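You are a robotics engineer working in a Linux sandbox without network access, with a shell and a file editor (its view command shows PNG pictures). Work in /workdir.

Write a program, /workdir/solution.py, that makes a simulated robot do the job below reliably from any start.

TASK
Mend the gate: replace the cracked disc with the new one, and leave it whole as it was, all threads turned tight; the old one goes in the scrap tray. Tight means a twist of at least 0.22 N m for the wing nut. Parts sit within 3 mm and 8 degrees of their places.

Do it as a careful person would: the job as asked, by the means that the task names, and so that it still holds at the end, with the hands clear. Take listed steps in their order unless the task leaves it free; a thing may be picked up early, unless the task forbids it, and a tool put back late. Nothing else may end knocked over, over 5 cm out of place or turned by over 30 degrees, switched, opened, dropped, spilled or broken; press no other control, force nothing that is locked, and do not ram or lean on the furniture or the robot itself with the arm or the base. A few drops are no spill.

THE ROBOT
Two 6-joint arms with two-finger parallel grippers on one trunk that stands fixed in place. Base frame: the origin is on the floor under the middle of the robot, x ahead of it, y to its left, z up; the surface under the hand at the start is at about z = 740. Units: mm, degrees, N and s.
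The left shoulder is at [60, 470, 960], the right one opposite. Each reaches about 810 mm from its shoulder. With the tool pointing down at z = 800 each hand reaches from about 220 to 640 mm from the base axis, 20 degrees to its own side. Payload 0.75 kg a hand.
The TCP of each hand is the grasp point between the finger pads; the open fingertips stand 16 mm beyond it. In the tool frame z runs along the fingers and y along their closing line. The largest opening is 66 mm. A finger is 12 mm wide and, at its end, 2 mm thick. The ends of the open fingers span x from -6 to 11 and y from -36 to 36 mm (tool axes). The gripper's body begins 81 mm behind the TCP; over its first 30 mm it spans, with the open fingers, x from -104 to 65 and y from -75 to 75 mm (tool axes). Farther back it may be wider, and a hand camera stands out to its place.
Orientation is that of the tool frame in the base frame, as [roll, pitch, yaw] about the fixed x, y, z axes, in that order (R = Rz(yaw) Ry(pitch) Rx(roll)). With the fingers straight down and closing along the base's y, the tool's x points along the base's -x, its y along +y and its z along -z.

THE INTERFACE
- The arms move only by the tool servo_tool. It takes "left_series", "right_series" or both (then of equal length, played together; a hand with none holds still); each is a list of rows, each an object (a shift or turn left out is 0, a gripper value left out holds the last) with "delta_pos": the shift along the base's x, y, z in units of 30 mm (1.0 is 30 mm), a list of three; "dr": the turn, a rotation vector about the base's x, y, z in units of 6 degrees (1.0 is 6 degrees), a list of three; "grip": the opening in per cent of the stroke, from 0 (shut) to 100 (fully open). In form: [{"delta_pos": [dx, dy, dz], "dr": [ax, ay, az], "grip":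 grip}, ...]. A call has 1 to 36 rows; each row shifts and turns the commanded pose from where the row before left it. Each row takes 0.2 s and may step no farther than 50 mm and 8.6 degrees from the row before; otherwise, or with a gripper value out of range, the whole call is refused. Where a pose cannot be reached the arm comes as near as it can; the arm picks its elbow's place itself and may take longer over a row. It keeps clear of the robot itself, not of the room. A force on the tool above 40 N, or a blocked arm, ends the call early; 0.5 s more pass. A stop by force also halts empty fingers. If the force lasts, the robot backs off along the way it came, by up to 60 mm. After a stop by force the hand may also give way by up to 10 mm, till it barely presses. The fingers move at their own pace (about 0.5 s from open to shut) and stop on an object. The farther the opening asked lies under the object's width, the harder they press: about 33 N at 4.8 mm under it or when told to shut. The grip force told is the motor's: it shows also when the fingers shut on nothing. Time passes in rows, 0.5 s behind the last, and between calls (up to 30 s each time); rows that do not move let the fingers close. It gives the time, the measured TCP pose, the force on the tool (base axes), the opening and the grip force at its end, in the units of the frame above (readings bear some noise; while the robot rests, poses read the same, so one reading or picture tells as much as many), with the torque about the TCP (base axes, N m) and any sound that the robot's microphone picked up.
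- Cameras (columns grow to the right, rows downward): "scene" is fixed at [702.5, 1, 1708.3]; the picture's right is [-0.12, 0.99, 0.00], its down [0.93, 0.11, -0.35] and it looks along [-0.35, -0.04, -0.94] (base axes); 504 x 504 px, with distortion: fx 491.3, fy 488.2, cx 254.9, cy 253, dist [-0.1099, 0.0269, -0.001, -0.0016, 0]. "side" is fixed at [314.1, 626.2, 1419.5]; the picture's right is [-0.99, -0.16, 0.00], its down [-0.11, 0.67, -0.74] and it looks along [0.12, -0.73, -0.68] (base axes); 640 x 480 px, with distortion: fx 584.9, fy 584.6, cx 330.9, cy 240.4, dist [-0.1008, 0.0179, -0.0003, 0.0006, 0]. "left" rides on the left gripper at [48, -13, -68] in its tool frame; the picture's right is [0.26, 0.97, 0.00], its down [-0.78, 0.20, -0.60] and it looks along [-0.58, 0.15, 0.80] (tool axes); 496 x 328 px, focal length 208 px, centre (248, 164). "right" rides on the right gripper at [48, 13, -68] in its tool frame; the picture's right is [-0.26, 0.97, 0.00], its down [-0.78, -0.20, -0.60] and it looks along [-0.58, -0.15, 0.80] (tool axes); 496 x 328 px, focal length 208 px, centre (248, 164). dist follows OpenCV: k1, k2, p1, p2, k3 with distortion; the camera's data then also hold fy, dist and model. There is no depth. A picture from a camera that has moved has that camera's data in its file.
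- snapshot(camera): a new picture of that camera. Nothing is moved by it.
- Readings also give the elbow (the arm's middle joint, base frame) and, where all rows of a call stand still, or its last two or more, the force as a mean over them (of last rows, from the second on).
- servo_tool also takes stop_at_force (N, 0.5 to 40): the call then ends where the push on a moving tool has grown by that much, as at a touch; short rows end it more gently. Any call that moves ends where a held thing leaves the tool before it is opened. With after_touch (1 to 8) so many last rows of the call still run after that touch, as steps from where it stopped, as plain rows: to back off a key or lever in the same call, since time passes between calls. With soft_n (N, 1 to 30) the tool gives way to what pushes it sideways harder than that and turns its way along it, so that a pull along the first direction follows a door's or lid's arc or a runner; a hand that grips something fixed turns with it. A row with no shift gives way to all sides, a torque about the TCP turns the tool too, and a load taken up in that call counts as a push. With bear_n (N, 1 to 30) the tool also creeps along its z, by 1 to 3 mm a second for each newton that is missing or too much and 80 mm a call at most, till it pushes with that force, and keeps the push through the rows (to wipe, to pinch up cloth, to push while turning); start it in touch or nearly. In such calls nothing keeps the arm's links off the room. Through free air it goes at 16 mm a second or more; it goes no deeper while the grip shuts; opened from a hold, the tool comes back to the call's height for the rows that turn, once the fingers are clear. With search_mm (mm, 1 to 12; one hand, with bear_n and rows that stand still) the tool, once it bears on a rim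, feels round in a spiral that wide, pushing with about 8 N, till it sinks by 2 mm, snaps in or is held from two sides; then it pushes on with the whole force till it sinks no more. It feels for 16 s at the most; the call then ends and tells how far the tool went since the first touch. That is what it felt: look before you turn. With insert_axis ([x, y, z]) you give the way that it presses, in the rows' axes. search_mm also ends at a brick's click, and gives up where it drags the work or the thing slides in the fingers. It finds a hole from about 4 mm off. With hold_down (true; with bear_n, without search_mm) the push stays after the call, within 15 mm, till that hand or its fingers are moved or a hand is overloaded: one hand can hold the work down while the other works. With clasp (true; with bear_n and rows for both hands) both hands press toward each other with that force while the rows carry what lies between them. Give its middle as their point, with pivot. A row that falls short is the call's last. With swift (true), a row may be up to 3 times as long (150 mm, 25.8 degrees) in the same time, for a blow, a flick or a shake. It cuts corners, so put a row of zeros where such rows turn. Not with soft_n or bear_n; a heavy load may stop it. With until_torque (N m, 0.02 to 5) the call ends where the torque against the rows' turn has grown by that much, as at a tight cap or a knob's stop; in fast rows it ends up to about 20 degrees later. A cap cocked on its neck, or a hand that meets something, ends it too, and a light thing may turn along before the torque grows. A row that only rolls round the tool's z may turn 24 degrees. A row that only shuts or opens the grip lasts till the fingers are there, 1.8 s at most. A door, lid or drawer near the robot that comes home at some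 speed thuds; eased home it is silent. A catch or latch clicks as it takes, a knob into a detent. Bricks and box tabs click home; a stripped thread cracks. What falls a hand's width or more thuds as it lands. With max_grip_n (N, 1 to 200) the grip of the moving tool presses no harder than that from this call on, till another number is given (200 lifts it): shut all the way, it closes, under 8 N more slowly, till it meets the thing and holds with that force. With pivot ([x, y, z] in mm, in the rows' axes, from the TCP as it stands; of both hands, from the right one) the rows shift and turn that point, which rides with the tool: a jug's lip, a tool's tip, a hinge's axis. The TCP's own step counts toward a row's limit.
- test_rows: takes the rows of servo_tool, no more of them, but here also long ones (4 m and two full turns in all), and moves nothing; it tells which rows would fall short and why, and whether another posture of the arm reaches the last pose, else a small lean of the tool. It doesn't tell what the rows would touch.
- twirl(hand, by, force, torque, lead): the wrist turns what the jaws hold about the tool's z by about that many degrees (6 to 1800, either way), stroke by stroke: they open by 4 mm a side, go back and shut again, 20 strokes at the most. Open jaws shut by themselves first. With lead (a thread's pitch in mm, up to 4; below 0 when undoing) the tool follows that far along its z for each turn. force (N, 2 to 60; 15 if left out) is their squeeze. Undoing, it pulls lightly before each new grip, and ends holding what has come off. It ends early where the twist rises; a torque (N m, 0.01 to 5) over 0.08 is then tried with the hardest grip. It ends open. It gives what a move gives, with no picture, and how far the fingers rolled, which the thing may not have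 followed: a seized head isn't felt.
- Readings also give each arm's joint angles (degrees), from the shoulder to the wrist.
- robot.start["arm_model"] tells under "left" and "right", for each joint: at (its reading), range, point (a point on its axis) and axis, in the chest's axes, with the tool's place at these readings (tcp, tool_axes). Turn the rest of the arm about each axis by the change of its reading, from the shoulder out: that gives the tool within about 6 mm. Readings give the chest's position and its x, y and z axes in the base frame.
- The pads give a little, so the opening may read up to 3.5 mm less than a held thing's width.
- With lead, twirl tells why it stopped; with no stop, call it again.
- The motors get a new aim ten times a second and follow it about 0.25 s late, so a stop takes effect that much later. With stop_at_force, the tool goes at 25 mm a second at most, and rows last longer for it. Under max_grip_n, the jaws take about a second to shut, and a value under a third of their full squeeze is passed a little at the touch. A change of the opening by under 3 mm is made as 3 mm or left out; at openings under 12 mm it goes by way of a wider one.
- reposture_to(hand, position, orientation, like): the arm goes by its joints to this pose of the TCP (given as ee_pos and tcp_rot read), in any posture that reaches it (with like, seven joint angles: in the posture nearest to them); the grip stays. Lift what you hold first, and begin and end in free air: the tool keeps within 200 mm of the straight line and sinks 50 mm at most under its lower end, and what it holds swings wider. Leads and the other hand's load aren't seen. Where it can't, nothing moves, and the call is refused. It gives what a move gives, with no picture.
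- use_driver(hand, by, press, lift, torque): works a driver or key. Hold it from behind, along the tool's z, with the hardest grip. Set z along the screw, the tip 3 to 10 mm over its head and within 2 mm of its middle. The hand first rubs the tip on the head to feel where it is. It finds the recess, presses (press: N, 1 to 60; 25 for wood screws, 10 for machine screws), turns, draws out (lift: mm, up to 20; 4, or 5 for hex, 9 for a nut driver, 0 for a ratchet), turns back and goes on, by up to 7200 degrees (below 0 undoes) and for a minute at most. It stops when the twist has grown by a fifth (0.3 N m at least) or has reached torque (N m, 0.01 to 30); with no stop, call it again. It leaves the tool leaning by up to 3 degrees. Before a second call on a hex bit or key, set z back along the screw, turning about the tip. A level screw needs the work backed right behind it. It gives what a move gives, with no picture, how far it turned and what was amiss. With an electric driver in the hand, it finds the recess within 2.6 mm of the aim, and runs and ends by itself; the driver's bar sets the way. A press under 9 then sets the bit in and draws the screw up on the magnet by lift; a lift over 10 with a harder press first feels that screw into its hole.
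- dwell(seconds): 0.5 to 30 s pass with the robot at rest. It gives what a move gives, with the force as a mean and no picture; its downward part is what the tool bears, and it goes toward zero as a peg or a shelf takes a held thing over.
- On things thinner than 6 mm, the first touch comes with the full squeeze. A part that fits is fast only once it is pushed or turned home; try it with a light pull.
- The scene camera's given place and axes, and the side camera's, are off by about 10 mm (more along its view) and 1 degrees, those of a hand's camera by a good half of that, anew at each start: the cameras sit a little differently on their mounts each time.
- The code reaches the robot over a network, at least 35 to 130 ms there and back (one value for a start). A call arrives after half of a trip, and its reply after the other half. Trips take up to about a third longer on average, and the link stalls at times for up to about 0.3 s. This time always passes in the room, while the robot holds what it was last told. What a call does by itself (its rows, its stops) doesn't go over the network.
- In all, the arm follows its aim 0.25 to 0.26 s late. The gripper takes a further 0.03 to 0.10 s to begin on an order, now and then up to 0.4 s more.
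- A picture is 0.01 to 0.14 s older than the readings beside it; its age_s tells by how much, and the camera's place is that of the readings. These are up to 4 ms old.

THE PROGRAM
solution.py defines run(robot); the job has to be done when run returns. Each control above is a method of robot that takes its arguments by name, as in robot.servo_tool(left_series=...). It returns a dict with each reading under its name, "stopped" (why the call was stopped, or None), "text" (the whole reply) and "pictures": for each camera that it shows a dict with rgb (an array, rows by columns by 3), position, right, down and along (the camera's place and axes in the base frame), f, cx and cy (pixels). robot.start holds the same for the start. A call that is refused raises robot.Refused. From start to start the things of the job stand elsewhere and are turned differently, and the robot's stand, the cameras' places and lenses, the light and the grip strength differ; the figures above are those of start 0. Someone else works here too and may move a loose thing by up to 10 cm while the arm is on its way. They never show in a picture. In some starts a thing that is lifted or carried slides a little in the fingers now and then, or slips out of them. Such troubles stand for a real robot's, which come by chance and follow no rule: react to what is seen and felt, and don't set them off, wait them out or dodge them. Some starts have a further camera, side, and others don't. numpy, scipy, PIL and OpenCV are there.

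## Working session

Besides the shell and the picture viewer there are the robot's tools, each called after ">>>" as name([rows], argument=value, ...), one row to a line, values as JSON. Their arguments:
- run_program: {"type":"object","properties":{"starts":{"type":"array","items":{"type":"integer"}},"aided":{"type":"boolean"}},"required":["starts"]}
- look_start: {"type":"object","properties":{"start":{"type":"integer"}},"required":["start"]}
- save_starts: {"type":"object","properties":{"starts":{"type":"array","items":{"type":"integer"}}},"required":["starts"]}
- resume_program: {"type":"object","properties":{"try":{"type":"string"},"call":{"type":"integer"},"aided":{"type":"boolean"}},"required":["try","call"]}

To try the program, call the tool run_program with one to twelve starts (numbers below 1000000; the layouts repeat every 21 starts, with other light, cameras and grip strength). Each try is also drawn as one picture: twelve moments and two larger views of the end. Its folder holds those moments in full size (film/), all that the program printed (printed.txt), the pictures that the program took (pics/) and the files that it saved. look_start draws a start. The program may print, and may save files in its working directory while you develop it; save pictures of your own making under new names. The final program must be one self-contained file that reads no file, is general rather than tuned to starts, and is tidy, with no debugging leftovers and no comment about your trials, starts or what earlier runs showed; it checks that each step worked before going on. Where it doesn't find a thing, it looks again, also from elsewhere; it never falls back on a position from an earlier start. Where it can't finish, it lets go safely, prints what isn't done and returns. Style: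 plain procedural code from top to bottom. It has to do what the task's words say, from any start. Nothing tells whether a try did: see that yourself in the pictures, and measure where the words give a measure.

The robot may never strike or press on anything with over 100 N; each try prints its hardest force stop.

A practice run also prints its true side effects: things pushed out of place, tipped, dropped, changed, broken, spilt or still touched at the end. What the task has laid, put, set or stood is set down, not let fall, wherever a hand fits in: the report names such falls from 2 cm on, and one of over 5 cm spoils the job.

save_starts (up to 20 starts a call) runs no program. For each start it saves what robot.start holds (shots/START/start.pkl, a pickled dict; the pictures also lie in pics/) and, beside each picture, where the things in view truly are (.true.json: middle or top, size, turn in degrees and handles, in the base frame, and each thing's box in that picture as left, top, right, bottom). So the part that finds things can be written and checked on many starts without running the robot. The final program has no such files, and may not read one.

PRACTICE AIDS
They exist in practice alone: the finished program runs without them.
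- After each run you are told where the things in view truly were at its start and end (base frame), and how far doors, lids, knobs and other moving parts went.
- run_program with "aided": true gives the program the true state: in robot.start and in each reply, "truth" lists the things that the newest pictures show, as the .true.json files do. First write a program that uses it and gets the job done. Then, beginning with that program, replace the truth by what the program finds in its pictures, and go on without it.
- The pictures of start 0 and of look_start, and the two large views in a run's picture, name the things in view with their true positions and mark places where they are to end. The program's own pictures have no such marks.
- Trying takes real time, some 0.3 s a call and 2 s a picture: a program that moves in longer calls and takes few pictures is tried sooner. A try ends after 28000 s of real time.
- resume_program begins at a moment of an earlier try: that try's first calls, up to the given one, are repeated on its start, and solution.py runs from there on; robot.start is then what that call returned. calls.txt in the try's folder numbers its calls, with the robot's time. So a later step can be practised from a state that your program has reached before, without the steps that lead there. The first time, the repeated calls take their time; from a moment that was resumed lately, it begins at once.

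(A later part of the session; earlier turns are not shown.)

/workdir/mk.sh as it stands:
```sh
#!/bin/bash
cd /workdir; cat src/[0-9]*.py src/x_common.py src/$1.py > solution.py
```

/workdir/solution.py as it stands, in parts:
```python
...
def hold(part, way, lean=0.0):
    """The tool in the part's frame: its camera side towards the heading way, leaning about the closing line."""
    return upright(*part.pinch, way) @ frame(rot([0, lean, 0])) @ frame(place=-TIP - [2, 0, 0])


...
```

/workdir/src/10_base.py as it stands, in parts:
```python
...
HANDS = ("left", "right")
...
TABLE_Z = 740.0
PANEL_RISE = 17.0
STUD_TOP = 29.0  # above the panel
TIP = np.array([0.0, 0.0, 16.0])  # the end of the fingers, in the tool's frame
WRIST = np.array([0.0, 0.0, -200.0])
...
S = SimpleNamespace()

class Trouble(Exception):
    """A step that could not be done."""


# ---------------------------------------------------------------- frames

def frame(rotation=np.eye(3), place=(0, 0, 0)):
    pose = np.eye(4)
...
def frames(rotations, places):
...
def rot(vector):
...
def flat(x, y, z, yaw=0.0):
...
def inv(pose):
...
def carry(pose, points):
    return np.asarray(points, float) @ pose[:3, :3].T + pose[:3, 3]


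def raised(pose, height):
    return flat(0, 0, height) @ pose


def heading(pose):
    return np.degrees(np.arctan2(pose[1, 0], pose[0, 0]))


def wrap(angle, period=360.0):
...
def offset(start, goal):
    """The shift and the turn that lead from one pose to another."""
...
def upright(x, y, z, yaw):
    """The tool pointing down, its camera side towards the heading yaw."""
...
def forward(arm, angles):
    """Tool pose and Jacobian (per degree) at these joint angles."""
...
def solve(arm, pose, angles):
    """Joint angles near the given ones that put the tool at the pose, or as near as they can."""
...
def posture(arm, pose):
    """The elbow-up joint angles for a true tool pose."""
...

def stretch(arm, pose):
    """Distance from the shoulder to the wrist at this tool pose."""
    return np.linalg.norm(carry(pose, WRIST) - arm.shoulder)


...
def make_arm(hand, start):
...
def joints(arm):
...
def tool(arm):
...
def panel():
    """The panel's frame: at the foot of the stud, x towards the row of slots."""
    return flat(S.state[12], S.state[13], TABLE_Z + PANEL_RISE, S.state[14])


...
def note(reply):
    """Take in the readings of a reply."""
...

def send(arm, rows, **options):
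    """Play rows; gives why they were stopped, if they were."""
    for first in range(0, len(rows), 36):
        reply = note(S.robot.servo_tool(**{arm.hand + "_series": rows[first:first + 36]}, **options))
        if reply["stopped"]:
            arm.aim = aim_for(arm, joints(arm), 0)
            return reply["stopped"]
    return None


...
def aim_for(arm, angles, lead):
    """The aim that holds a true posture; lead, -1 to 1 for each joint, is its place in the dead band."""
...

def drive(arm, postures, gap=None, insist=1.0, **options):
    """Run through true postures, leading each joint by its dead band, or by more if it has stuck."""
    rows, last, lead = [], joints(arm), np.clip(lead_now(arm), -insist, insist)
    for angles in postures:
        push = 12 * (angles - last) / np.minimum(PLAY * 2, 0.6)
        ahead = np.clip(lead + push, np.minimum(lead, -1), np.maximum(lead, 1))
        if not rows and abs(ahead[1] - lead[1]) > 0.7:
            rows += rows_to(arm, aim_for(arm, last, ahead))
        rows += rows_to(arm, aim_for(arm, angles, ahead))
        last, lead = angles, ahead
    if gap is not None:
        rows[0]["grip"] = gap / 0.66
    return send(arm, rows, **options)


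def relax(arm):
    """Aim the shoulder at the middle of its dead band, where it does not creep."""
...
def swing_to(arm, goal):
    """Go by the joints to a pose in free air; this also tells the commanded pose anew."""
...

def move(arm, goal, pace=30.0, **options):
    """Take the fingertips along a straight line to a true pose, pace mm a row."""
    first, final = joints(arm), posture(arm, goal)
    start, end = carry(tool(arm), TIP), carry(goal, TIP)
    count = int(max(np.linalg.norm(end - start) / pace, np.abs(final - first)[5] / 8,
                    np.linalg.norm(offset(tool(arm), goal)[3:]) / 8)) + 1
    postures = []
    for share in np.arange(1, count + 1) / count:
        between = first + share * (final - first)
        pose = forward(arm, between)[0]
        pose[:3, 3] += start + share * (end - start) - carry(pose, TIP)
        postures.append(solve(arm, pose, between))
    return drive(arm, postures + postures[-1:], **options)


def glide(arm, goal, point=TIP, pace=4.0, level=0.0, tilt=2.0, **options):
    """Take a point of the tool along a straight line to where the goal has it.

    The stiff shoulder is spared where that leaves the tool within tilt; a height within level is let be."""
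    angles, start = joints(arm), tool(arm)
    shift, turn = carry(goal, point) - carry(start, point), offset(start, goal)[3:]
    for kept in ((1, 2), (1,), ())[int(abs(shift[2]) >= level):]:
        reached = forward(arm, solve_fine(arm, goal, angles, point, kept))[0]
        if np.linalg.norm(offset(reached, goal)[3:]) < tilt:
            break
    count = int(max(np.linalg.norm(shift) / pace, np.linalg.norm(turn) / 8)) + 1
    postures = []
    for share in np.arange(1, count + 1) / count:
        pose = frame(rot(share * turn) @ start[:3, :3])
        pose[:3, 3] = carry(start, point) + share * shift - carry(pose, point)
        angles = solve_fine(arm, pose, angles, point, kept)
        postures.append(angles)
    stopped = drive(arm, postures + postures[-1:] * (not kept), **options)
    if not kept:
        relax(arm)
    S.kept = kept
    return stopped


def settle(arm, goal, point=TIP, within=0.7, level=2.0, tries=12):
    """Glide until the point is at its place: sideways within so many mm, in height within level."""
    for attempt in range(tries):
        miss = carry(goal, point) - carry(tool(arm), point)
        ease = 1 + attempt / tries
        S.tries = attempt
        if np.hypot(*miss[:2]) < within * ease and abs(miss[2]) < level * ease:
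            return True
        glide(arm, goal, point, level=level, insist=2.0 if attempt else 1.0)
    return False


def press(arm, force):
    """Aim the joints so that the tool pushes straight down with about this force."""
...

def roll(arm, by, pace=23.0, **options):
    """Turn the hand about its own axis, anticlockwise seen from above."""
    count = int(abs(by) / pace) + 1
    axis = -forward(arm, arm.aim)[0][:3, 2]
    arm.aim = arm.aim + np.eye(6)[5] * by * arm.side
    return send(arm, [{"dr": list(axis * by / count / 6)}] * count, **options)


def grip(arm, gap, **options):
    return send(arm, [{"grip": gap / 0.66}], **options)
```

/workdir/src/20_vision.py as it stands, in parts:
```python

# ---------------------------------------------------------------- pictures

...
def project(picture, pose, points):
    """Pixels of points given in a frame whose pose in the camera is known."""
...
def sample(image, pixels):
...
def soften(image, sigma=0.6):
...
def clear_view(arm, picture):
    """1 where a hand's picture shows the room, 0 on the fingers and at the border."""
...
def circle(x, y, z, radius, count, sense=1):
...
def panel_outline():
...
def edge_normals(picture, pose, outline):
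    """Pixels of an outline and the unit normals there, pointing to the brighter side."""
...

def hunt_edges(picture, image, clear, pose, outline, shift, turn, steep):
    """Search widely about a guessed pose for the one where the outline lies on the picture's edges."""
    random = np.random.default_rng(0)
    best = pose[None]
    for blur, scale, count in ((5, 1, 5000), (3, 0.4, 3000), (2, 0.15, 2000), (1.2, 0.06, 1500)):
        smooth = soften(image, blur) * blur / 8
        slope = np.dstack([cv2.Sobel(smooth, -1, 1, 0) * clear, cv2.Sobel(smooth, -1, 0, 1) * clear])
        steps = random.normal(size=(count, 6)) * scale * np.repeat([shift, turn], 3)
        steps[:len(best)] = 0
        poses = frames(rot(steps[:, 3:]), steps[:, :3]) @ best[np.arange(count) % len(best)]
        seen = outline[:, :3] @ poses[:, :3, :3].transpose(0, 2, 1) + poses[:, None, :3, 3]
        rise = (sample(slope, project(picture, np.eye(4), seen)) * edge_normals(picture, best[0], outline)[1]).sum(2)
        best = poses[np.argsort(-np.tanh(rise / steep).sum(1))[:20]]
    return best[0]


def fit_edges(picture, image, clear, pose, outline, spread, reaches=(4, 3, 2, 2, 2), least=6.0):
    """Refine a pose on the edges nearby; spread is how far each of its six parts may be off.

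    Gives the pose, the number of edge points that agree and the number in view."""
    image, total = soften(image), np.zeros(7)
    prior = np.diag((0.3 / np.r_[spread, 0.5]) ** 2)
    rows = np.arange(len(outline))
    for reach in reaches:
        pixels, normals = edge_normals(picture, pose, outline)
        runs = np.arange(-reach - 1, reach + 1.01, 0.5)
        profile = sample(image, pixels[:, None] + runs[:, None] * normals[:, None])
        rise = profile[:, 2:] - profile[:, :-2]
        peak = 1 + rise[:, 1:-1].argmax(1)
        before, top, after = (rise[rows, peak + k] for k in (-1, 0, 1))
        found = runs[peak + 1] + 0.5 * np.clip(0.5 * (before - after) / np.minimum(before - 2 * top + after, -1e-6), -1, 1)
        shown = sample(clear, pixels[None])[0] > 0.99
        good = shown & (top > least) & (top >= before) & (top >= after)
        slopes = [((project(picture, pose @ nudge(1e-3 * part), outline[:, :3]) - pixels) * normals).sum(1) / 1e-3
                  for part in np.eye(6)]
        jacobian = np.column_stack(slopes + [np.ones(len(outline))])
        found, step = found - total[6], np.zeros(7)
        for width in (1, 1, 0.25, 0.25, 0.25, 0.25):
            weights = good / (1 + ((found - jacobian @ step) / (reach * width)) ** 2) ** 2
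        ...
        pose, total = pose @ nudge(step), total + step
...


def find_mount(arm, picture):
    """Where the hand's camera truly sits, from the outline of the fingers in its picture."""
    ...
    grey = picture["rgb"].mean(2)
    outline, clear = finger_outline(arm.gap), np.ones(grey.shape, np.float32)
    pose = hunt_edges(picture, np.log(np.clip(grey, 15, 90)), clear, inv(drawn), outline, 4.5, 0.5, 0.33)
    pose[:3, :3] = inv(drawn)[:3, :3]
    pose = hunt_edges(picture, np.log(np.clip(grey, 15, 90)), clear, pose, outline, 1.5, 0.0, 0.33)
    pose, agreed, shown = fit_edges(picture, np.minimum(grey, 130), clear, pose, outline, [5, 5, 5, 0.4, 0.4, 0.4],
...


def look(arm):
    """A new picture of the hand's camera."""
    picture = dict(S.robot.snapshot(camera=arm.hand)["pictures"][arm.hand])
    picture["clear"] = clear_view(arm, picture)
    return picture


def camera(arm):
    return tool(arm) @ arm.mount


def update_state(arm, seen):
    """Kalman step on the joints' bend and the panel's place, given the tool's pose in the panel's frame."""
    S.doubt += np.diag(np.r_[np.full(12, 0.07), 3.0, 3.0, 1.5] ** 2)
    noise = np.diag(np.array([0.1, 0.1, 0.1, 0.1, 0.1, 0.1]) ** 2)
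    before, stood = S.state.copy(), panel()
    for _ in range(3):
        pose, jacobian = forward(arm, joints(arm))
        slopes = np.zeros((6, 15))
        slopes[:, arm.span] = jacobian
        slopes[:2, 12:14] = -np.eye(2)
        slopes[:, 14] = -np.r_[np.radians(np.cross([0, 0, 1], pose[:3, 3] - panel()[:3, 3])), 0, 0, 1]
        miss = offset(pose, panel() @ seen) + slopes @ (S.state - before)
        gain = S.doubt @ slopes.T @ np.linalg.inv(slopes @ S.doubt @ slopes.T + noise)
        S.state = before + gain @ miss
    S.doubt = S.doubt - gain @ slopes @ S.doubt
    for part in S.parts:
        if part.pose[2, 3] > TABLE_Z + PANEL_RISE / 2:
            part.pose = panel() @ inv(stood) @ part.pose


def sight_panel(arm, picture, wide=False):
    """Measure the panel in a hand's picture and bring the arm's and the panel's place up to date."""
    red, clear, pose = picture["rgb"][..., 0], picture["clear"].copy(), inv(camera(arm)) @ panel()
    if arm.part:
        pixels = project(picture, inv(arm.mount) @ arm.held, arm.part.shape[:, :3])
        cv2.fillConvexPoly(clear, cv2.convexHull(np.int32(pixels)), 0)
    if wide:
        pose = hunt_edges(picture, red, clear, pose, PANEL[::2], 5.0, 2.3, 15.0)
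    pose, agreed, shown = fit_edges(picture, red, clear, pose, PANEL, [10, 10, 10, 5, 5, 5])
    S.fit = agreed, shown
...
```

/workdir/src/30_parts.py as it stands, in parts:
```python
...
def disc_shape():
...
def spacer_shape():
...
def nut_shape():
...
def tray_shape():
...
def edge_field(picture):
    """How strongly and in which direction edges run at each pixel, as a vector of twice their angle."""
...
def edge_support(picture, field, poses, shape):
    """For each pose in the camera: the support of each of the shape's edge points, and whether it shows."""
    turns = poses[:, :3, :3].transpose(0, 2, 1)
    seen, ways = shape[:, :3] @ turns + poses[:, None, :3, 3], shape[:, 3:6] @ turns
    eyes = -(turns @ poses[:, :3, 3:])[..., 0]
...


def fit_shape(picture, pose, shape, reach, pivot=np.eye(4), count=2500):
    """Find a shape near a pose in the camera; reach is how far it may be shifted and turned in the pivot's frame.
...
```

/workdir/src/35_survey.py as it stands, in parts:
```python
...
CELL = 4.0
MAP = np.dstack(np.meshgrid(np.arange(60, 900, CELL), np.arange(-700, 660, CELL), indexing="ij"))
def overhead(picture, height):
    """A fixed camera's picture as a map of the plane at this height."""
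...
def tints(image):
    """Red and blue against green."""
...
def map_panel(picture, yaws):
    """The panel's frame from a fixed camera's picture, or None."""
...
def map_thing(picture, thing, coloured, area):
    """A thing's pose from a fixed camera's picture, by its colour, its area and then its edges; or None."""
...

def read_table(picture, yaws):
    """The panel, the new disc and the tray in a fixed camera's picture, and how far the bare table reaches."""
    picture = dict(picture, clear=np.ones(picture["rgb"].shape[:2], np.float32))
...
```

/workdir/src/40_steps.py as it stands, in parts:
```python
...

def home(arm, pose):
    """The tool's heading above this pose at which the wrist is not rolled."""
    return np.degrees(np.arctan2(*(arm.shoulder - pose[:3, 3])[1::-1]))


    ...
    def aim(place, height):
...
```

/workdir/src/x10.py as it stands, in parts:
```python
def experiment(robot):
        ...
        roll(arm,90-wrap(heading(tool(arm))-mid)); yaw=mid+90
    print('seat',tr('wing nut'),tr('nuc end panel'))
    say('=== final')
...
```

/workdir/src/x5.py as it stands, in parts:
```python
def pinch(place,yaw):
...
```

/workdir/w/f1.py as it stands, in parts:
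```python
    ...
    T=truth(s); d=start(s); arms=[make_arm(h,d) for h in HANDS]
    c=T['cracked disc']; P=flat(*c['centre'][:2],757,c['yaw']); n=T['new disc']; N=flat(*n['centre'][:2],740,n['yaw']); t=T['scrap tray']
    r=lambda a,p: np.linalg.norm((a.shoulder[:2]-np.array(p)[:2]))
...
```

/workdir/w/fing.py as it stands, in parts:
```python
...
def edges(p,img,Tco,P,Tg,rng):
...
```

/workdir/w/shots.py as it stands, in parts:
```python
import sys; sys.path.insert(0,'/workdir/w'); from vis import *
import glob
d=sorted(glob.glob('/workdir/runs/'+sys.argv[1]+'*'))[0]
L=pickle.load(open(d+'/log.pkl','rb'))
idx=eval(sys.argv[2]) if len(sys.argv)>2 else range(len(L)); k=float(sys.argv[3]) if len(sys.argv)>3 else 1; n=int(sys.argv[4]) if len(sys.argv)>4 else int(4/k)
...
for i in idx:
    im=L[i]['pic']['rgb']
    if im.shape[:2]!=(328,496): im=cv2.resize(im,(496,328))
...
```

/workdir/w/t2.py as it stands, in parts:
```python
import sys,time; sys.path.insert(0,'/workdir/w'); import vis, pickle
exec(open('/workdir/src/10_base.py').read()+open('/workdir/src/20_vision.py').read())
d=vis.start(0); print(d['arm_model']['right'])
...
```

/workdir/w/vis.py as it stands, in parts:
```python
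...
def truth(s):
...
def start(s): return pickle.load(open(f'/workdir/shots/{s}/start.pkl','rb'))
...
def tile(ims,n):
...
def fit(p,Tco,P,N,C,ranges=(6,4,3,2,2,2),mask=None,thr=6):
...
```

```bash
cd /workdir && cp -r src src_bak1 && python - <<'E'
import re
p='src/10_base.py'; s=open(p).read()
s=s.replace('''class Trouble(Exception):
    """A step that could not be done."""
''','''class Trouble(Exception):
    """A step that could not be done."""


class Slipped(Exception):
    """The held part has left the fingers."""
''')
s=s.replace('''def send(arm, rows, **options):
    """Play rows; gives why they were stopped, if they were."""
    for first in range(0, len(rows), 36):
        reply = note(S.robot.servo_tool(**{arm.hand + "_series": rows[first:first + 36]}, **options))
        if reply["stopped"]:
            arm.aim = aim_for(arm, joints(arm), 0)
            return reply["stopped"]
    return None
''','''def send(arm, rows):
    """Play rows; False if they were stopped."""
    for first in range(0, len(rows), 36):
        stopped = note(S.robot.servo_tool(**{arm.hand + "_series": rows[first:first + 36]}))["stopped"]
        if stopped:
            swing_to(arm, tool(arm))
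        if arm.part and arm.gap < arm.width / 2:
            raise Slipped
        if stopped:
            return False
    return True
''')
s=s.replace('def drive(arm, postures, gap=None, insist=1.0, **options):','def drive(arm, postures, gap=None, insist=1.0):').replace('return send(arm, rows, **options)','return send(arm, rows)')
a=s.index('def move(arm'); b=s.index('def glide(')
s=s[:a]+s[b:]
s=s.replace('tilt=2.0, **options):','tilt=2.0, insist=1.0):')
s=s.replace('''    stopped = drive(arm, postures + postures[-1:] * (not kept), **options)
    if not kept:
        relax(arm)
    S.kept = kept
    return stopped
''','''    drive(arm, postures + postures[-1:] * (not kept), insist=insist)
    if not kept:
        relax(arm)
''')
s=s.replace('''        S.tries = attempt
''','')
s=s.replace('def roll(arm, by, pace=23.0, **options):','def roll(arm, by, pace=23.0):').replace('* count, **options)','* count)')
s=s.replace('''def grip(arm, gap, **options):
    return send(arm, [{"grip": gap / 0.66}], **options)''','''def grip(arm, gap):
    """Set the opening. The panel may be pushed about a little by whatever the fingers do."""
    S.doubt[12:, 12:] += np.diag([2.0, 2.0, 1.5]) ** 2
    send(arm, [{"grip": gap / 0.66}])''')
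s=s.replace('''def stretch(arm, pose):
    """Distance from the shoulder to the wrist at this tool pose."""
    return np.linalg.norm(carry(pose, WRIST) - arm.shoulder)
''','''def home(arm, pose):
    """The tool's heading above this pose at which the wrist is not rolled."""
    return np.degrees(np.arctan2(*(arm.shoulder - pose[:3, 3])[1::-1]))
''')
s=s.replace('''    return np.asarray(points, float) @ pose[:3, :3].T + pose[:3, 3]
''','''    return np.asarray(points, float) @ pose[:3, :3].T + pose[:3, 3]


def carry_all(poses, points):
    return points @ poses[:, :3, :3].transpose(0, 2, 1) + poses[:, None, :3, 3]
''')
s=s.replace('''    return np.degrees(np.arctan2(pose[1, 0], pose[0, 0]))''','''    return np.degrees(np.arctan2(pose[..., 1, 0], pose[..., 0, 0]))''')
s=s.replace('''    return flat(S.state[12], S.state[13], TABLE_Z + PANEL_RISE, S.state[14])
''','''    return flat(S.state[12], S.state[13], PANEL_Z, S.state[14])


def on_panel(pose):
    return inv(panel()) @ pose
''')
s=s.replace('PANEL_RISE = 17.0','PANEL_Z = 757.0')
open(p,'w').write(s)

p='src/20_vision.py'; s=open(p).read()
a=s.index('def hunt_edges('); b=s.index('def fit_edges(')
s=s[:a]+'''def hunt_edges(picture, image, clear, pose, outline, slide, sway, steep):
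    """Search widely about a guessed pose for the one where the outline lies on the picture's edges.

    slide is how far the thing may be off along its x, y and z and about its z, sway how far the camera's aim."""
    random = np.random.default_rng(0)
    best = pose[None]
    for blur, scale, count in ((5, 1, 6000), (3, 0.4, 3000), (2, 0.15, 2000), (1.2, 0.06, 1500)):
        smooth = soften(image, blur) * blur / 8
        slope = np.dstack([cv2.Sobel(smooth, -1, 1, 0) * clear, cv2.Sobel(smooth, -1, 0, 1) * clear])
        steps = random.normal(size=(count, 7)) * scale * np.r_[slide, sway, sway, sway]
        steps[:len(best)] = 0
        poses = (frames(rot(steps[:, 4:]), np.zeros((count, 3))) @ best[np.arange(count) % len(best)]
                 @ frames(rot(steps[:, 3:4] * [0, 0, 1]), steps[:, :3]))
        pixels = project(picture, np.eye(4), carry_all(poses, outline[:, :3]))
        rise = (sample(slope, pixels) * edge_normals(picture, best[0], outline)[1]).sum(2)
        best = poses[np.argsort(-np.tanh(rise / steep).sum(1))[:20]]
    return best[0]


'''+s[b:]
s=s.replace('outline, 4.5, 0.5, 0.33)','outline, (4.5, 4.5, 4.5, 0), 0.5, 0.33)').replace('outline, 1.5, 0.0, 0.33)','outline, (1.5, 1.5, 1.5, 0), 0.0, 0.33)')
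a=s.index('def look(arm)')
s=s[:a]+'''def look(arm):
    """A new picture of the hand's camera."""
    picture = dict(S.robot.snapshot(camera=arm.hand)["pictures"][arm.hand])
    picture["clear"] = clear_view(arm, picture)
    return picture


def camera(arm):
    return tool(arm) @ arm.mount


def shift_panel(state):
    """Take on a new state; what lies on the panel goes with it."""
    stood = panel()
    S.state = state
    for part in S.parts:
        if part.pose[2, 3] > PANEL_Z - 6:
            part.pose = panel() @ inv(stood) @ part.pose


def update_state(arm, seen, slide):
    """Kalman step on the joints' bend and the panel's place, given the tool's pose in the panel's frame."""
    S.doubt += np.diag(np.r_[np.full(12, 0.07), (0.5 + slide) * np.array([1, 1, 0.4])] ** 2)
    state = S.state
    for _ in range(3):
        board = flat(*state[12:14], PANEL_Z, state[14])
        pose, jacobian = forward(arm, arm.angles + state[arm.span])
        slopes = np.zeros((6, 15))
        slopes[:, arm.span] = jacobian
        slopes[:2, 12:14] = -np.eye(2)
        slopes[:, 14] = -np.r_[np.radians(np.cross([0, 0, 1], pose[:3, 3] - board[:3, 3])), 0, 0, 1]
        gain = S.doubt @ slopes.T @ np.linalg.inv(slopes @ S.doubt @ slopes.T + 0.1 ** 2 * np.eye(6))
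        state = S.state + gain @ (offset(pose, board @ seen) + slopes @ (state - S.state))
    S.doubt = S.doubt - gain @ slopes @ S.doubt
    shift_panel(state)


def sight_panel(arm, picture, slides=(0, 5)):
    """Measure the panel in a hand's picture, searching as widely as slides tell, and bring the state up to date."""
    red, clear, guess = picture["rgb"][..., 0], picture["clear"], inv(camera(arm)) @ panel()
    for slide in slides:
        pose = hunt_edges(picture, red, clear, guess, PANEL[::2], (slide, slide, 4, slide / 4), 2.0, 15.0) if slide else guess
        pose, agreed, shown = fit_edges(picture, red, clear, pose, PANEL, [10, 10, 10, 5, 5, 5])
        S.fit = slide, agreed, shown
        if agreed >= max(45, 0.72 * shown):
            update_state(arm, inv(arm.mount @ pose), slide)
            return True
    return False


PANEL = panel_outline()
'''
open(p,'w').write(s)
p='src/35_survey.py'; s=open(p).read()
s=s.replace('TABLE_Z + PANEL_RISE','PANEL_Z')
open(p,'w').write(s)
E
cat > w/g1.py <<'E'
from pv import *
from vis import start,truth
import time
rng=np.random.default_rng(1)
for s in range(40):
    d=start(s); T=truth(s); t=T['cracked disc']; out=[]
    for h in HANDS:
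        S.parts=[]; S.arms=[make_arm(x,d) for x in HANDS]; a=S.arms[HANDS.index(h)]
        p=dict(d['pictures'][h]); a.mount,n=find_mount(a,p); p['clear']=clear_view(a,p)
        res=''
        for k in range(3):
            ang=rng.uniform(0,6.3); r=(20,40,70)[k]
            S.state=np.r_[np.zeros(12),t['centre'][0]+r*np.cos(ang),t['centre'][1]+r*np.sin(ang),t['yaw']+rng.uniform(-3,3)]; S.doubt=np.diag(np.r_[[.5,.5,.5,2,2,3]*2,15,15,2]**2)
            t0=time.time(); ok=sight_panel(a,p,(20,40)); e=S.state[12:]-[*t['centre'][:2],t['yaw']]
            res+=' %s%d/%d(%d)'%('+' if ok else '-',S.fit[1],S.fit[2],S.fit[0])+('e%.0f'%np.hypot(*e[:2]) if ok else '')
        out.append('%s n%d%s'%(h[0],n,res))
    print(s,*out,'%.1fs'%(time.time()-t0))
E
cd w && python g1.py
```

```text
0 l n74 +183/194(20)e11 +184/194(20)e15 +184/194(20)e15 r n75 +284/287(20)e15 +284/287(20)e9 +284/287(20)e18 0.1s
1 l n74 +170/178(20)e7 +169/178(20)e7 +169/178(20)e6 r n74 +170/170(20)e23 +170/170(20)e20 +170/170(20)e7 0.2s
2 l n76 +117/123(20)e4 +116/123(20)e7 +115/123(20)e4 r n70 +146/146(20)e12 +146/146(20)e16 +146/146(20)e21 0.1s
3 l n75 +131/131(20)e11 +131/131(20)e15 +131/131(20)e18 r n72 +275/280(20)e5 +274/280(20)e8 +272/280(20)e12 0.2s
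4 l n76 +246/258(20)e11 +246/258(20)e7 +246/258(20)e15 r n75 +171/177(20)e13 +171/177(20)e9 +172/177(20)e2 0.2s
5 l n75 +207/210(20)e11 +206/210(20)e14 +206/210(20)e11 r n76 +273/276(20)e15 +273/276(20)e9 +273/276(20)e11 0.2s
6 l n72 +263/274(20)e4 +263/274(20)e4 +263/274(20)e7 r n74 +250/255(20)e10 +250/255(20)e13 +250/255(20)e4 0.2s
7 l n72 +199/204(20)e20 +199/204(20)e19 +199/204(20)e22 r n76 +238/241(20)e3 +238/241(20)e8 +238/241(20)e9 0.2s
8 l n74 +167/178(20)e6 +167/178(20)e5 +167/178(20)e4 r n74 +221/223(20)e5 +221/223(20)e4 +221/223(20)e12 0.1s
9 l n70 +170/173(20)e16 +169/173(20)e18 +169/173(20)e23 r n75 +64/64(20)e22 -52/283(40) -71/288(40) 0.3s
10 l n72 +113/119(20)e4 +113/119(20)e5 +113/119(20)e8 r n76 +254/255(20)e3 +254/255(20)e5 +254/255(20)e9 0.1s
11 l n73 +130/136(20)e10 +130/136(20)e8 +130/136(20)e6 r n76 +137/137(20)e2 +137/137(20)e14 +137/137(20)e11 0.2s
12 l n76 +242/252(20)e4 +242/252(20)e2 +242/252(20)e7 r n74 +273/275(20)e9 +273/275(20)e8 +273/275(20)e8 0.2s
13 l n75 -47/140(40) +83/84(20)e12 +82/84(40)e8 r n73 +271/274(20)e8 +271/274(20)e12 +271/274(20)e23 0.1s
14 l n75 +169/179(20)e13 +169/179(20)e11 +169/179(20)e9 r n75 +174/177(20)e3 +174/177(20)e10 +174/177(20)e16 0.1s
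15 l n74 +228/232(20)e16 +228/232(20)e12 +228/232(20)e10 r n76 +199/204(20)e6 +199/204(20)e6 +199/204(20)e6 0.1s
16 l n75 +136/147(40)e24 +136/147(20)e26 +135/147(20)e23 r n69 +275/280(20)e7 +275/280(20)e7 +275/280(20)e13 0.1s
17 l n76 +230/232(20)e15 +230/232(20)e20 +230/232(20)e18 r n76 +273/278(20)e12 +273/278(20)e16 +273/278(20)e19 0.1s
18 l n76 +98/101(20)e15 -60/123(40) +98/101(20)e20 r n76 +282/285(20)e14 +282/285(20)e14 +282/285(20)e7 0.1s
19 l n73 -36/127(40) -30/101(40) +82/86(20)e11 r n75 +270/273(20)e11 +271/273(20)e9 +272/273(20)e20 0.1s
20 l n73 +109/114(20)e15 +109/114(20)e17 +109/114(20)e16 r n76 +89/91(20)e26 +88/88(20)e28 +89/89(20)e14 0.2s
21 l n76 +54/58(20)e13 +55/58(20)e17 +55/58(20)e18 r n76 +288/291(20)e10 +289/291(20)e5 +288/291(20)e3 0.1s
22 l n73 +95/97(20)e10 +95/97(20)e6 +95/97(20)e11 r n75 +155/159(20)e21 +155/159(20)e12 +155/159(20)e7 0.2s
23 l n76 +154/161(20)e2 +154/161(20)e1 +153/161(20)e8 r n76 +213/216(20)e11 +213/216(20)e4 +213/216(20)e6 0.1s
24 l n73 -38/112(40) -22/240(40) -24/230(40) r n72 +300/302(20)e5 +300/303(20)e6 +298/302(20)e8 0.1s
25 l n75 +210/221(20)e9 +210/221(20)e6 +210/221(20)e8 r n76 +247/251(20)e10 +247/251(20)e7 +247/251(20)e27 0.1s
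26 l n71 +153/156(20)e14 +151/156(20)e13 +152/156(20)e17 r n76 +268/271(20)e12 +268/271(20)e16 +268/271(20)e5 0.1s
27 l n69 +266/275(20)e4 +266/275(20)e2 +264/275(20)e9 r n73 +143/143(20)e15 +143/143(20)e7 +143/143(20)e22 0.2s
28 l n73 +230/242(20)e19 +230/242(20)e19 +230/242(20)e28 r n76 +271/274(20)e3 +271/274(20)e8 +271/274(20)e12 0.1s
29 l n72 +135/144(20)e3 +135/144(20)e3 +136/144(20)e6 r n70 +156/156(20)e14 +156/156(20)e12 +156/156(20)e16 0.2s
30 l n65 +128/138(20)e9 +128/138(20)e9 +128/138(40)e14 r n73 +126/126(20)e12 +126/126(20)e14 +125/125(20)e17 0.1s
31 l n76 +265/268(20)e4 +265/268(20)e3 +265/268(20)e9 r n75 +150/150(20)e3 +150/150(20)e7 +150/150(20)e6 0.1s
32 l n75 +87/89(20)e8 +87/89(20)e6 +87/89(20)e8 r n76 +198/200(20)e0 +198/200(20)e2 +198/200(20)e5 0.2s
33 l n72 +128/133(20)e2 +128/133(20)e2 +128/133(20)e4 r n76 +279/281(20)e7 +279/281(20)e9 +279/281(20)e12 0.1s
34 l n74 +223/224(20)e8 +223/224(20)e11 +223/224(20)e4 r n76 +263/266(20)e3 +263/266(20)e2 +263/266(20)e11 0.1s
35 l n72 +235/245(20)e11 +235/245(20)e12 +235/245(20)e15 r n75 +195/200(20)e4 +195/200(20)e6 +195/200(20)e5 0.1s
36 l n72 +220/233(20)e18 +220/233(20)e22 +220/233(20)e18 r n75 +223/226(20)e6 +223/226(20)e6 +223/226(20)e13 0.1s
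37 l n73 +150/162(40)e22 +150/162(20)e21 +150/162(40)e22 r n74 +281/281(20)e5 +281/281(20)e5 +281/281(20)e14 0.1s
38 l n75 +218/227(20)e16 +218/227(20)e14 +220/227(20)e19 r n76 +261/264(20)e17 +261/264(20)e18 +261/264(20)e7 0.1s
39 l n75 +101/102(20)e11 +101/102(20)e11 +101/102(20)e8 r n73 +285/286(20)e14 +285/286(20)e19 +286/286(20)e2 0.1s
```

```bash
cd /workdir && python - <<'E'
p='src/30_parts.py'; s=open(p).read()
s=s.replace('''    seen, ways = shape[:, :3] @ turns + poses[:, None, :3, 3], shape[:, 3:6] @ turns''','''    seen, ways = carry_all(poses, shape[:, :3]), shape[:, 3:6] @ turns''')
s+='''

def make_thing(name, shape, period, pinch=(0, 0, 0), width=0.0, seat=0.0):
    """period is the turn after which it looks the same, pinch where the fingertips take it,
    width its width there, seat its height on the stud."""
    return SimpleNamespace(name=name, shape=shape, period=period, pinch=np.array(pinch, float), width=width, seat=seat,
                           radius=np.abs(shape[:, :2]).max(), top=shape[:, 2].max(), pose=None)


def hide_held(arm, picture):
    """The picture with the held part masked out."""
    clear = picture["clear"].copy()
    if arm.part:
        pixels = project(picture, inv(arm.mount) @ arm.held, arm.part.shape[:, :3])
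        cv2.fillConvexPoly(clear, cv2.convexHull(np.int32(pixels)), 0)
    return dict(picture, clear=clear)


def check_hold(arm, picture):
    """Measure how the part sits in the fingers. Only a clear tilt or slide is believed at once."""
    part, seen = arm.part, inv(arm.mount) @ arm.held
    pads, turn = inv(arm.held) @ frame(place=TIP + [2, 0, -4]), {0: 0, 180: 12, 360: 4}[part.period]
    pose, quality = fit_shape(picture, seen, part.shape, [2.5, 1.5, 2.5, 0, 3 * (part.radius > 30), turn], pads)
    slid, better = fit_shape(picture, seen, part.shape, [7, 1.5, 7, 2, 20, turn], pads)
    S.quality = quality, better
    if max(quality, better) < LEAST_QUALITY:
        return False
    change = offset(arm.held, arm.mount @ (slid if better > 1.12 * quality else pose))
    share = 1.0 if np.linalg.norm(change[:3]) > 1.5 or better > 1.12 * quality else 0.5
    arm.held = frame(rot(share * change[3:]) @ arm.held[:3, :3], arm.held[:3, 3] + share * change[:3])
    return True


def watch(arm, slides=(0, 5)):
    """Take a picture; measure the held part and the panel in it."""
    picture = look(arm)
    if arm.part:
        check_hold(arm, picture)
    picture = hide_held(arm, picture)
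    picture["sighted"] = sight_panel(arm, picture, slides)
    return picture


def spot(arm, thing, picture, reach=4.0, turn=15.0, rise=1.5):
    """Measure a thing that lies about where it is thought to."""
    rise, tilt = (rise, 0) if picture["sighted"] else (rise + reach / 2, 2.5 * (thing.radius > 30))
    pose, quality = fit_shape(picture, inv(camera(arm)) @ thing.pose, thing.shape,
                              [reach, reach, rise, tilt, tilt, min(turn, thing.period / 2)])
    S.quality = quality
    if quality < LEAST_QUALITY:
        return False
    thing.pose = camera(arm) @ pose
    return True


LEAST_QUALITY = 0.7
'''
open(p,'w').write(s)

p='src/35_survey.py'; s=open(p).read()
a=s.index('def read_table')
s=s[:a]+'''def map_bare(picture, board):
    """How far the bare table reaches round each place of the map."""
    image = overhead(picture, TABLE_Z + 8)
    span = np.linalg.norm(MAP - carry(board, (81, 0, 0))[:2], axis=2)
    near, red = (span > 165) & (span < 200), tints(image)[0]
    bare = (soften(red, 1.0) < np.quantile(red[near], 0.3) + 0.12) & (image.max(2) > 15) & (image.max(2) < 235)
    return cv2.distanceTransform(bare.astype(np.uint8), cv2.DIST_L2, 5) * CELL


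def survey(wanted):
    """Put both arms aside and find the panel and the wanted things with a fixed camera."""
    for arm in S.arms:
        retire(arm)
    for name in ("scene", "side", "scene"):
        if name not in S.robot.start["pictures"]:
            continue
        picture = dict(S.robot.snapshot(camera=name)["pictures"][name])
        picture["clear"] = np.ones(picture["rgb"].shape[:2], np.float32)
        board = map_panel(picture, np.arange(0, 360, 4))
        red, blue = tints(overhead(picture, TABLE_Z + 8))
        poses = [map_thing(picture, thing, (red > 0.35) & (blue > -0.35), 17500) if thing is S.tray else
                 map_thing(picture, thing, (red - blue > 0.7) & (blue < -0.35) & (red > 0.15), 4800) for thing in wanted]
        if board is None or any(pose is None for pose in poses):
            continue
        S.board, S.bare = flat(*board[:2, 3], PANEL_Z, heading(board)), map_bare(picture, board)
        shift_panel(np.r_[S.state[:12], board[:2, 3], heading(board)])
        S.doubt[12:], S.doubt[:, 12:] = 0, 0
        S.doubt[12:, 12:] = np.diag([20.0, 20.0, 2.0]) ** 2
        S.skew, S.surveyed = np.eye(4), wanted
        for thing, pose in zip(wanted, poses):
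            thing.pose = pose
        return
    raise Trouble("the fixed cameras do not show " + ", ".join(["the panel"] + [thing.name for thing in wanted]))
'''
open(p,'w').write(s)
E
cat > src/38_plan.py <<'E'


# ---------------------------------------------------------------- room and reach

def cells(points):
    """Row and column of points on the map."""
    index = np.clip(np.round((points[..., :2] - MAP[0, 0]) / CELL).astype(int), 0, np.array(MAP.shape[:2]) - 1)
    return index[..., 0], index[..., 1]


def beyond_panel(points):
    """How far points lie outside the panel's border; below 0 inside."""
    return (np.abs(carry(inv(panel()), points)[..., :2] - [81, 0]) - [127, 100]).max(-1)


def relief(without):
    """A map of the heights of the panel, its stud, the tray and all parts but one."""
    heights = np.where(beyond_panel(np.dstack([MAP, np.zeros(MAP.shape[:2])])) < 0, PANEL_Z, TABLE_Z)
    points = np.vstack([carry(panel(), [(0, 0, STUD_TOP)])]
                       + [carry(thing.pose, thing.shape[:, :3]) for thing in S.parts + [S.tray] if thing is not without])
    np.maximum.at(heights, cells(points), points[:, 2])
    return cv2.dilate(heights, np.ones((3, 3)))


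def hand_points(gap):
    """Points on the fingers, and a little below the gripper's body and its camera."""
    fingers = [(x, side * (gap / 2 + thick), 16 - 43 * run) for run in (0.1, 0.3, 0.6, 1.0) for side in (1, -1)
               for x in (-1.4 - 15.6 * run, 7 + 10 * run) for thick in (0, 2 + 18.5 * run)]
    body = [(x, y, -69) for x in np.linspace(-104, 65, 12) for y in np.linspace(-75, 75, 11)]
    return np.array(fingers + body + [(x, y, -50) for x in (36, 60) for y in (-26, 0, 26)])


def strain(arm, poses):
    """How awkward each of these tool poses is for the arm; infinite where it is out of reach."""
    reach = carry_all(poses, WRIST[None])[:, 0] - arm.shoulder
    length = np.linalg.norm(reach, axis=1)
    across = np.cross([0, 0, 1], reach) / np.linalg.norm(reach[:, :2], axis=1)[:, None]
    droop = np.degrees(np.arccos(np.minimum(length / 606, 1)))
    forearm = Rotation.from_rotvec(across * droop[:, None], degrees=True).apply(reach / length[:, None])
    x, y, z = np.einsum("nij,ni->jn", poses[:, :3, :3], forearm)
    pitch, spin = np.degrees(np.arccos(z)), np.degrees(np.abs(np.arctan2(y, -x)))
    cost = np.maximum(length - 560, 0) / 20 + np.maximum(spin - 140, 0) / 25 + np.maximum(50 - pitch, 0) / 10
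    return np.where((length > 220) & (length < 599) & (pitch > 30) & (spin < 164), cost, np.inf)


def effort(arm, poses, grasp, heights):
    """The cost of taking or leaving a part at each of these poses; infinite where the hand has no room."""
    tools = poses @ grasp.pose
    cost = strain(arm, tools) + np.abs(wrap(heading(tools) - heading(panel()) - 190)) / 150
    possible = np.isfinite(cost)
    points = carry_all(tools[possible], hand_points(grasp.width + 16))
    cost[possible] += np.where((points[..., 2] > heights[cells(points)]).all(1), 0, np.inf)
    return cost


def make_grasp(part, way, lean):
    """The tool in the part's frame: its camera side towards the heading way, leaning about the closing line."""
    pose = raised(upright(*part.pinch, way), 6 * np.sin(np.radians(abs(lean)))) @ frame(rot([0, lean, 0]))
    return SimpleNamespace(pose=pose @ frame(place=-TIP - [2, 0, 0]), width=18.0 if way % 180 else part.width,
                           lean=lean, cost=(lean / 14) ** 2 + {180: 0, 0: 1}.get(way, 3))


def free_places(part, heights):
    """Poses on the panel or the bare table where the part can be put down, and the cost of each."""
    size = 2 * int((part.radius + 3) / CELL) + 1
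    room = cv2.getStructuringElement(cv2.MORPH_ELLIPSE, (size, size))
    points = np.dstack([MAP, heights])
    outside, away = beyond_panel(points), np.linalg.norm(MAP - panel()[:2, 3], axis=2)
    bare = S.bare[cells(carry(inv(S.skew), points))]
    free = (cv2.dilate(heights, room) == heights) & (away < 260) & np.where(
        heights == PANEL_Z, outside < -12 - part.radius / 2, (heights == TABLE_Z) & (bare > part.radius + 20))
    crowding = cv2.distanceTransform((heights <= PANEL_Z).astype(np.uint8), cv2.DIST_L2, 5) * CELL - part.radius
    cost = away / 200 + 2.0 * (heights == TABLE_Z) + np.maximum(30 - crowding, 0) / 10
    if part.radius < 30:
        farthest = np.max([np.linalg.norm(MAP - arm.shoulder[:2], axis=2) for arm in S.arms], axis=0)
        cost += np.maximum(680 - farthest, 0) / 25 + 100 * (away < 45 + part.radius)
    chosen = np.zeros_like(free)
    chosen[::3, ::3] = free[::3, ::3]
    yaws = heading(part.pose) + np.arange(0, 360, 30)
    poses = frames(rot(np.tile(yaws, chosen.sum())[:, None] * [0, 0, 1]), np.repeat(points[chosen], len(yaws), 0))
    return poses, np.repeat(cost[chosen], len(yaws))


def plan(part, goals, finals, direct):
    """Choose the part's next trip: to one of the goals, held by one of the final grasps, or to a place on the way."""
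    heights = relief(part)
    places, costs = free_places(part, heights)
    onward = np.full(len(places), np.inf)
    for arm in S.arms:
        for grasp in finals:
            last = effort(arm, goals, grasp, heights).min() + grasp.cost
            onward = np.minimum(onward, costs + last + effort(arm, places, grasp, heights))
    places, onward = places[np.isfinite(onward)], onward[np.isfinite(onward)]
    lying = np.array([part.pose @ flat(0, 0, 0, turn) for turn in range(0, 360, part.period or 30)])
    trips = []
    for arm in S.arms:
        for grasp in part.grasps:
            first = effort(arm, lying, grasp, heights) + grasp.cost + 0.5 * (arm is not S.active)
            if not np.isfinite(first.min()):
                continue
            start = lying[first.argmin()]
            for ends, later, final in ((goals, np.zeros(len(goals)), True), (places, onward + 3, False)):
                if len(ends) and not (final and not (direct and any(grasp is other for other in finals))):
                    swing = np.abs(wrap(heading(ends) - heading(start))) * (abs(grasp.lean) + 1) / 600
                    cost = first.min() + effort(arm, ends, grasp, heights) + later + swing
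                    trips.append(SimpleNamespace(cost=cost.min(), arm=arm, grasp=grasp, start=start,
                                                 end=ends[cost.argmin()], final=final))
    best = min(trips, key=lambda trip: trip.cost, default=None)
    if best is None or not np.isfinite(best.cost):
        raise Trouble("no arm can take the " + part.name + " where it has to go")
    return best


def travel(arm, goal, gap=None):
    """Take the hand, with what it holds, straight to a pose above the work, rising over whatever is in the way."""
    heights = np.maximum(cv2.dilate(relief(arm.part), np.ones((7, 7))), PANEL_Z + 7)
    points = hand_points(max(arm.gap, gap or 0))
    if arm.part:
        points = np.vstack([points, carry(arm.held, arm.part.shape[::2, :3])])
    for _ in range(2):
        first, final = joints(arm), posture(arm, goal)
        start, end = carry(tool(arm), TIP), carry(goal, TIP)
        count = int(max(np.linalg.norm(end - start) / (14 if arm.part else 24), np.abs(final - first).max() / 7)) + 1
        shares = np.arange(count + 1)[:, None] / count
        postures = first + shares * (final - first)
        poses = np.array([forward(arm, angles)[0] for angles in postures])
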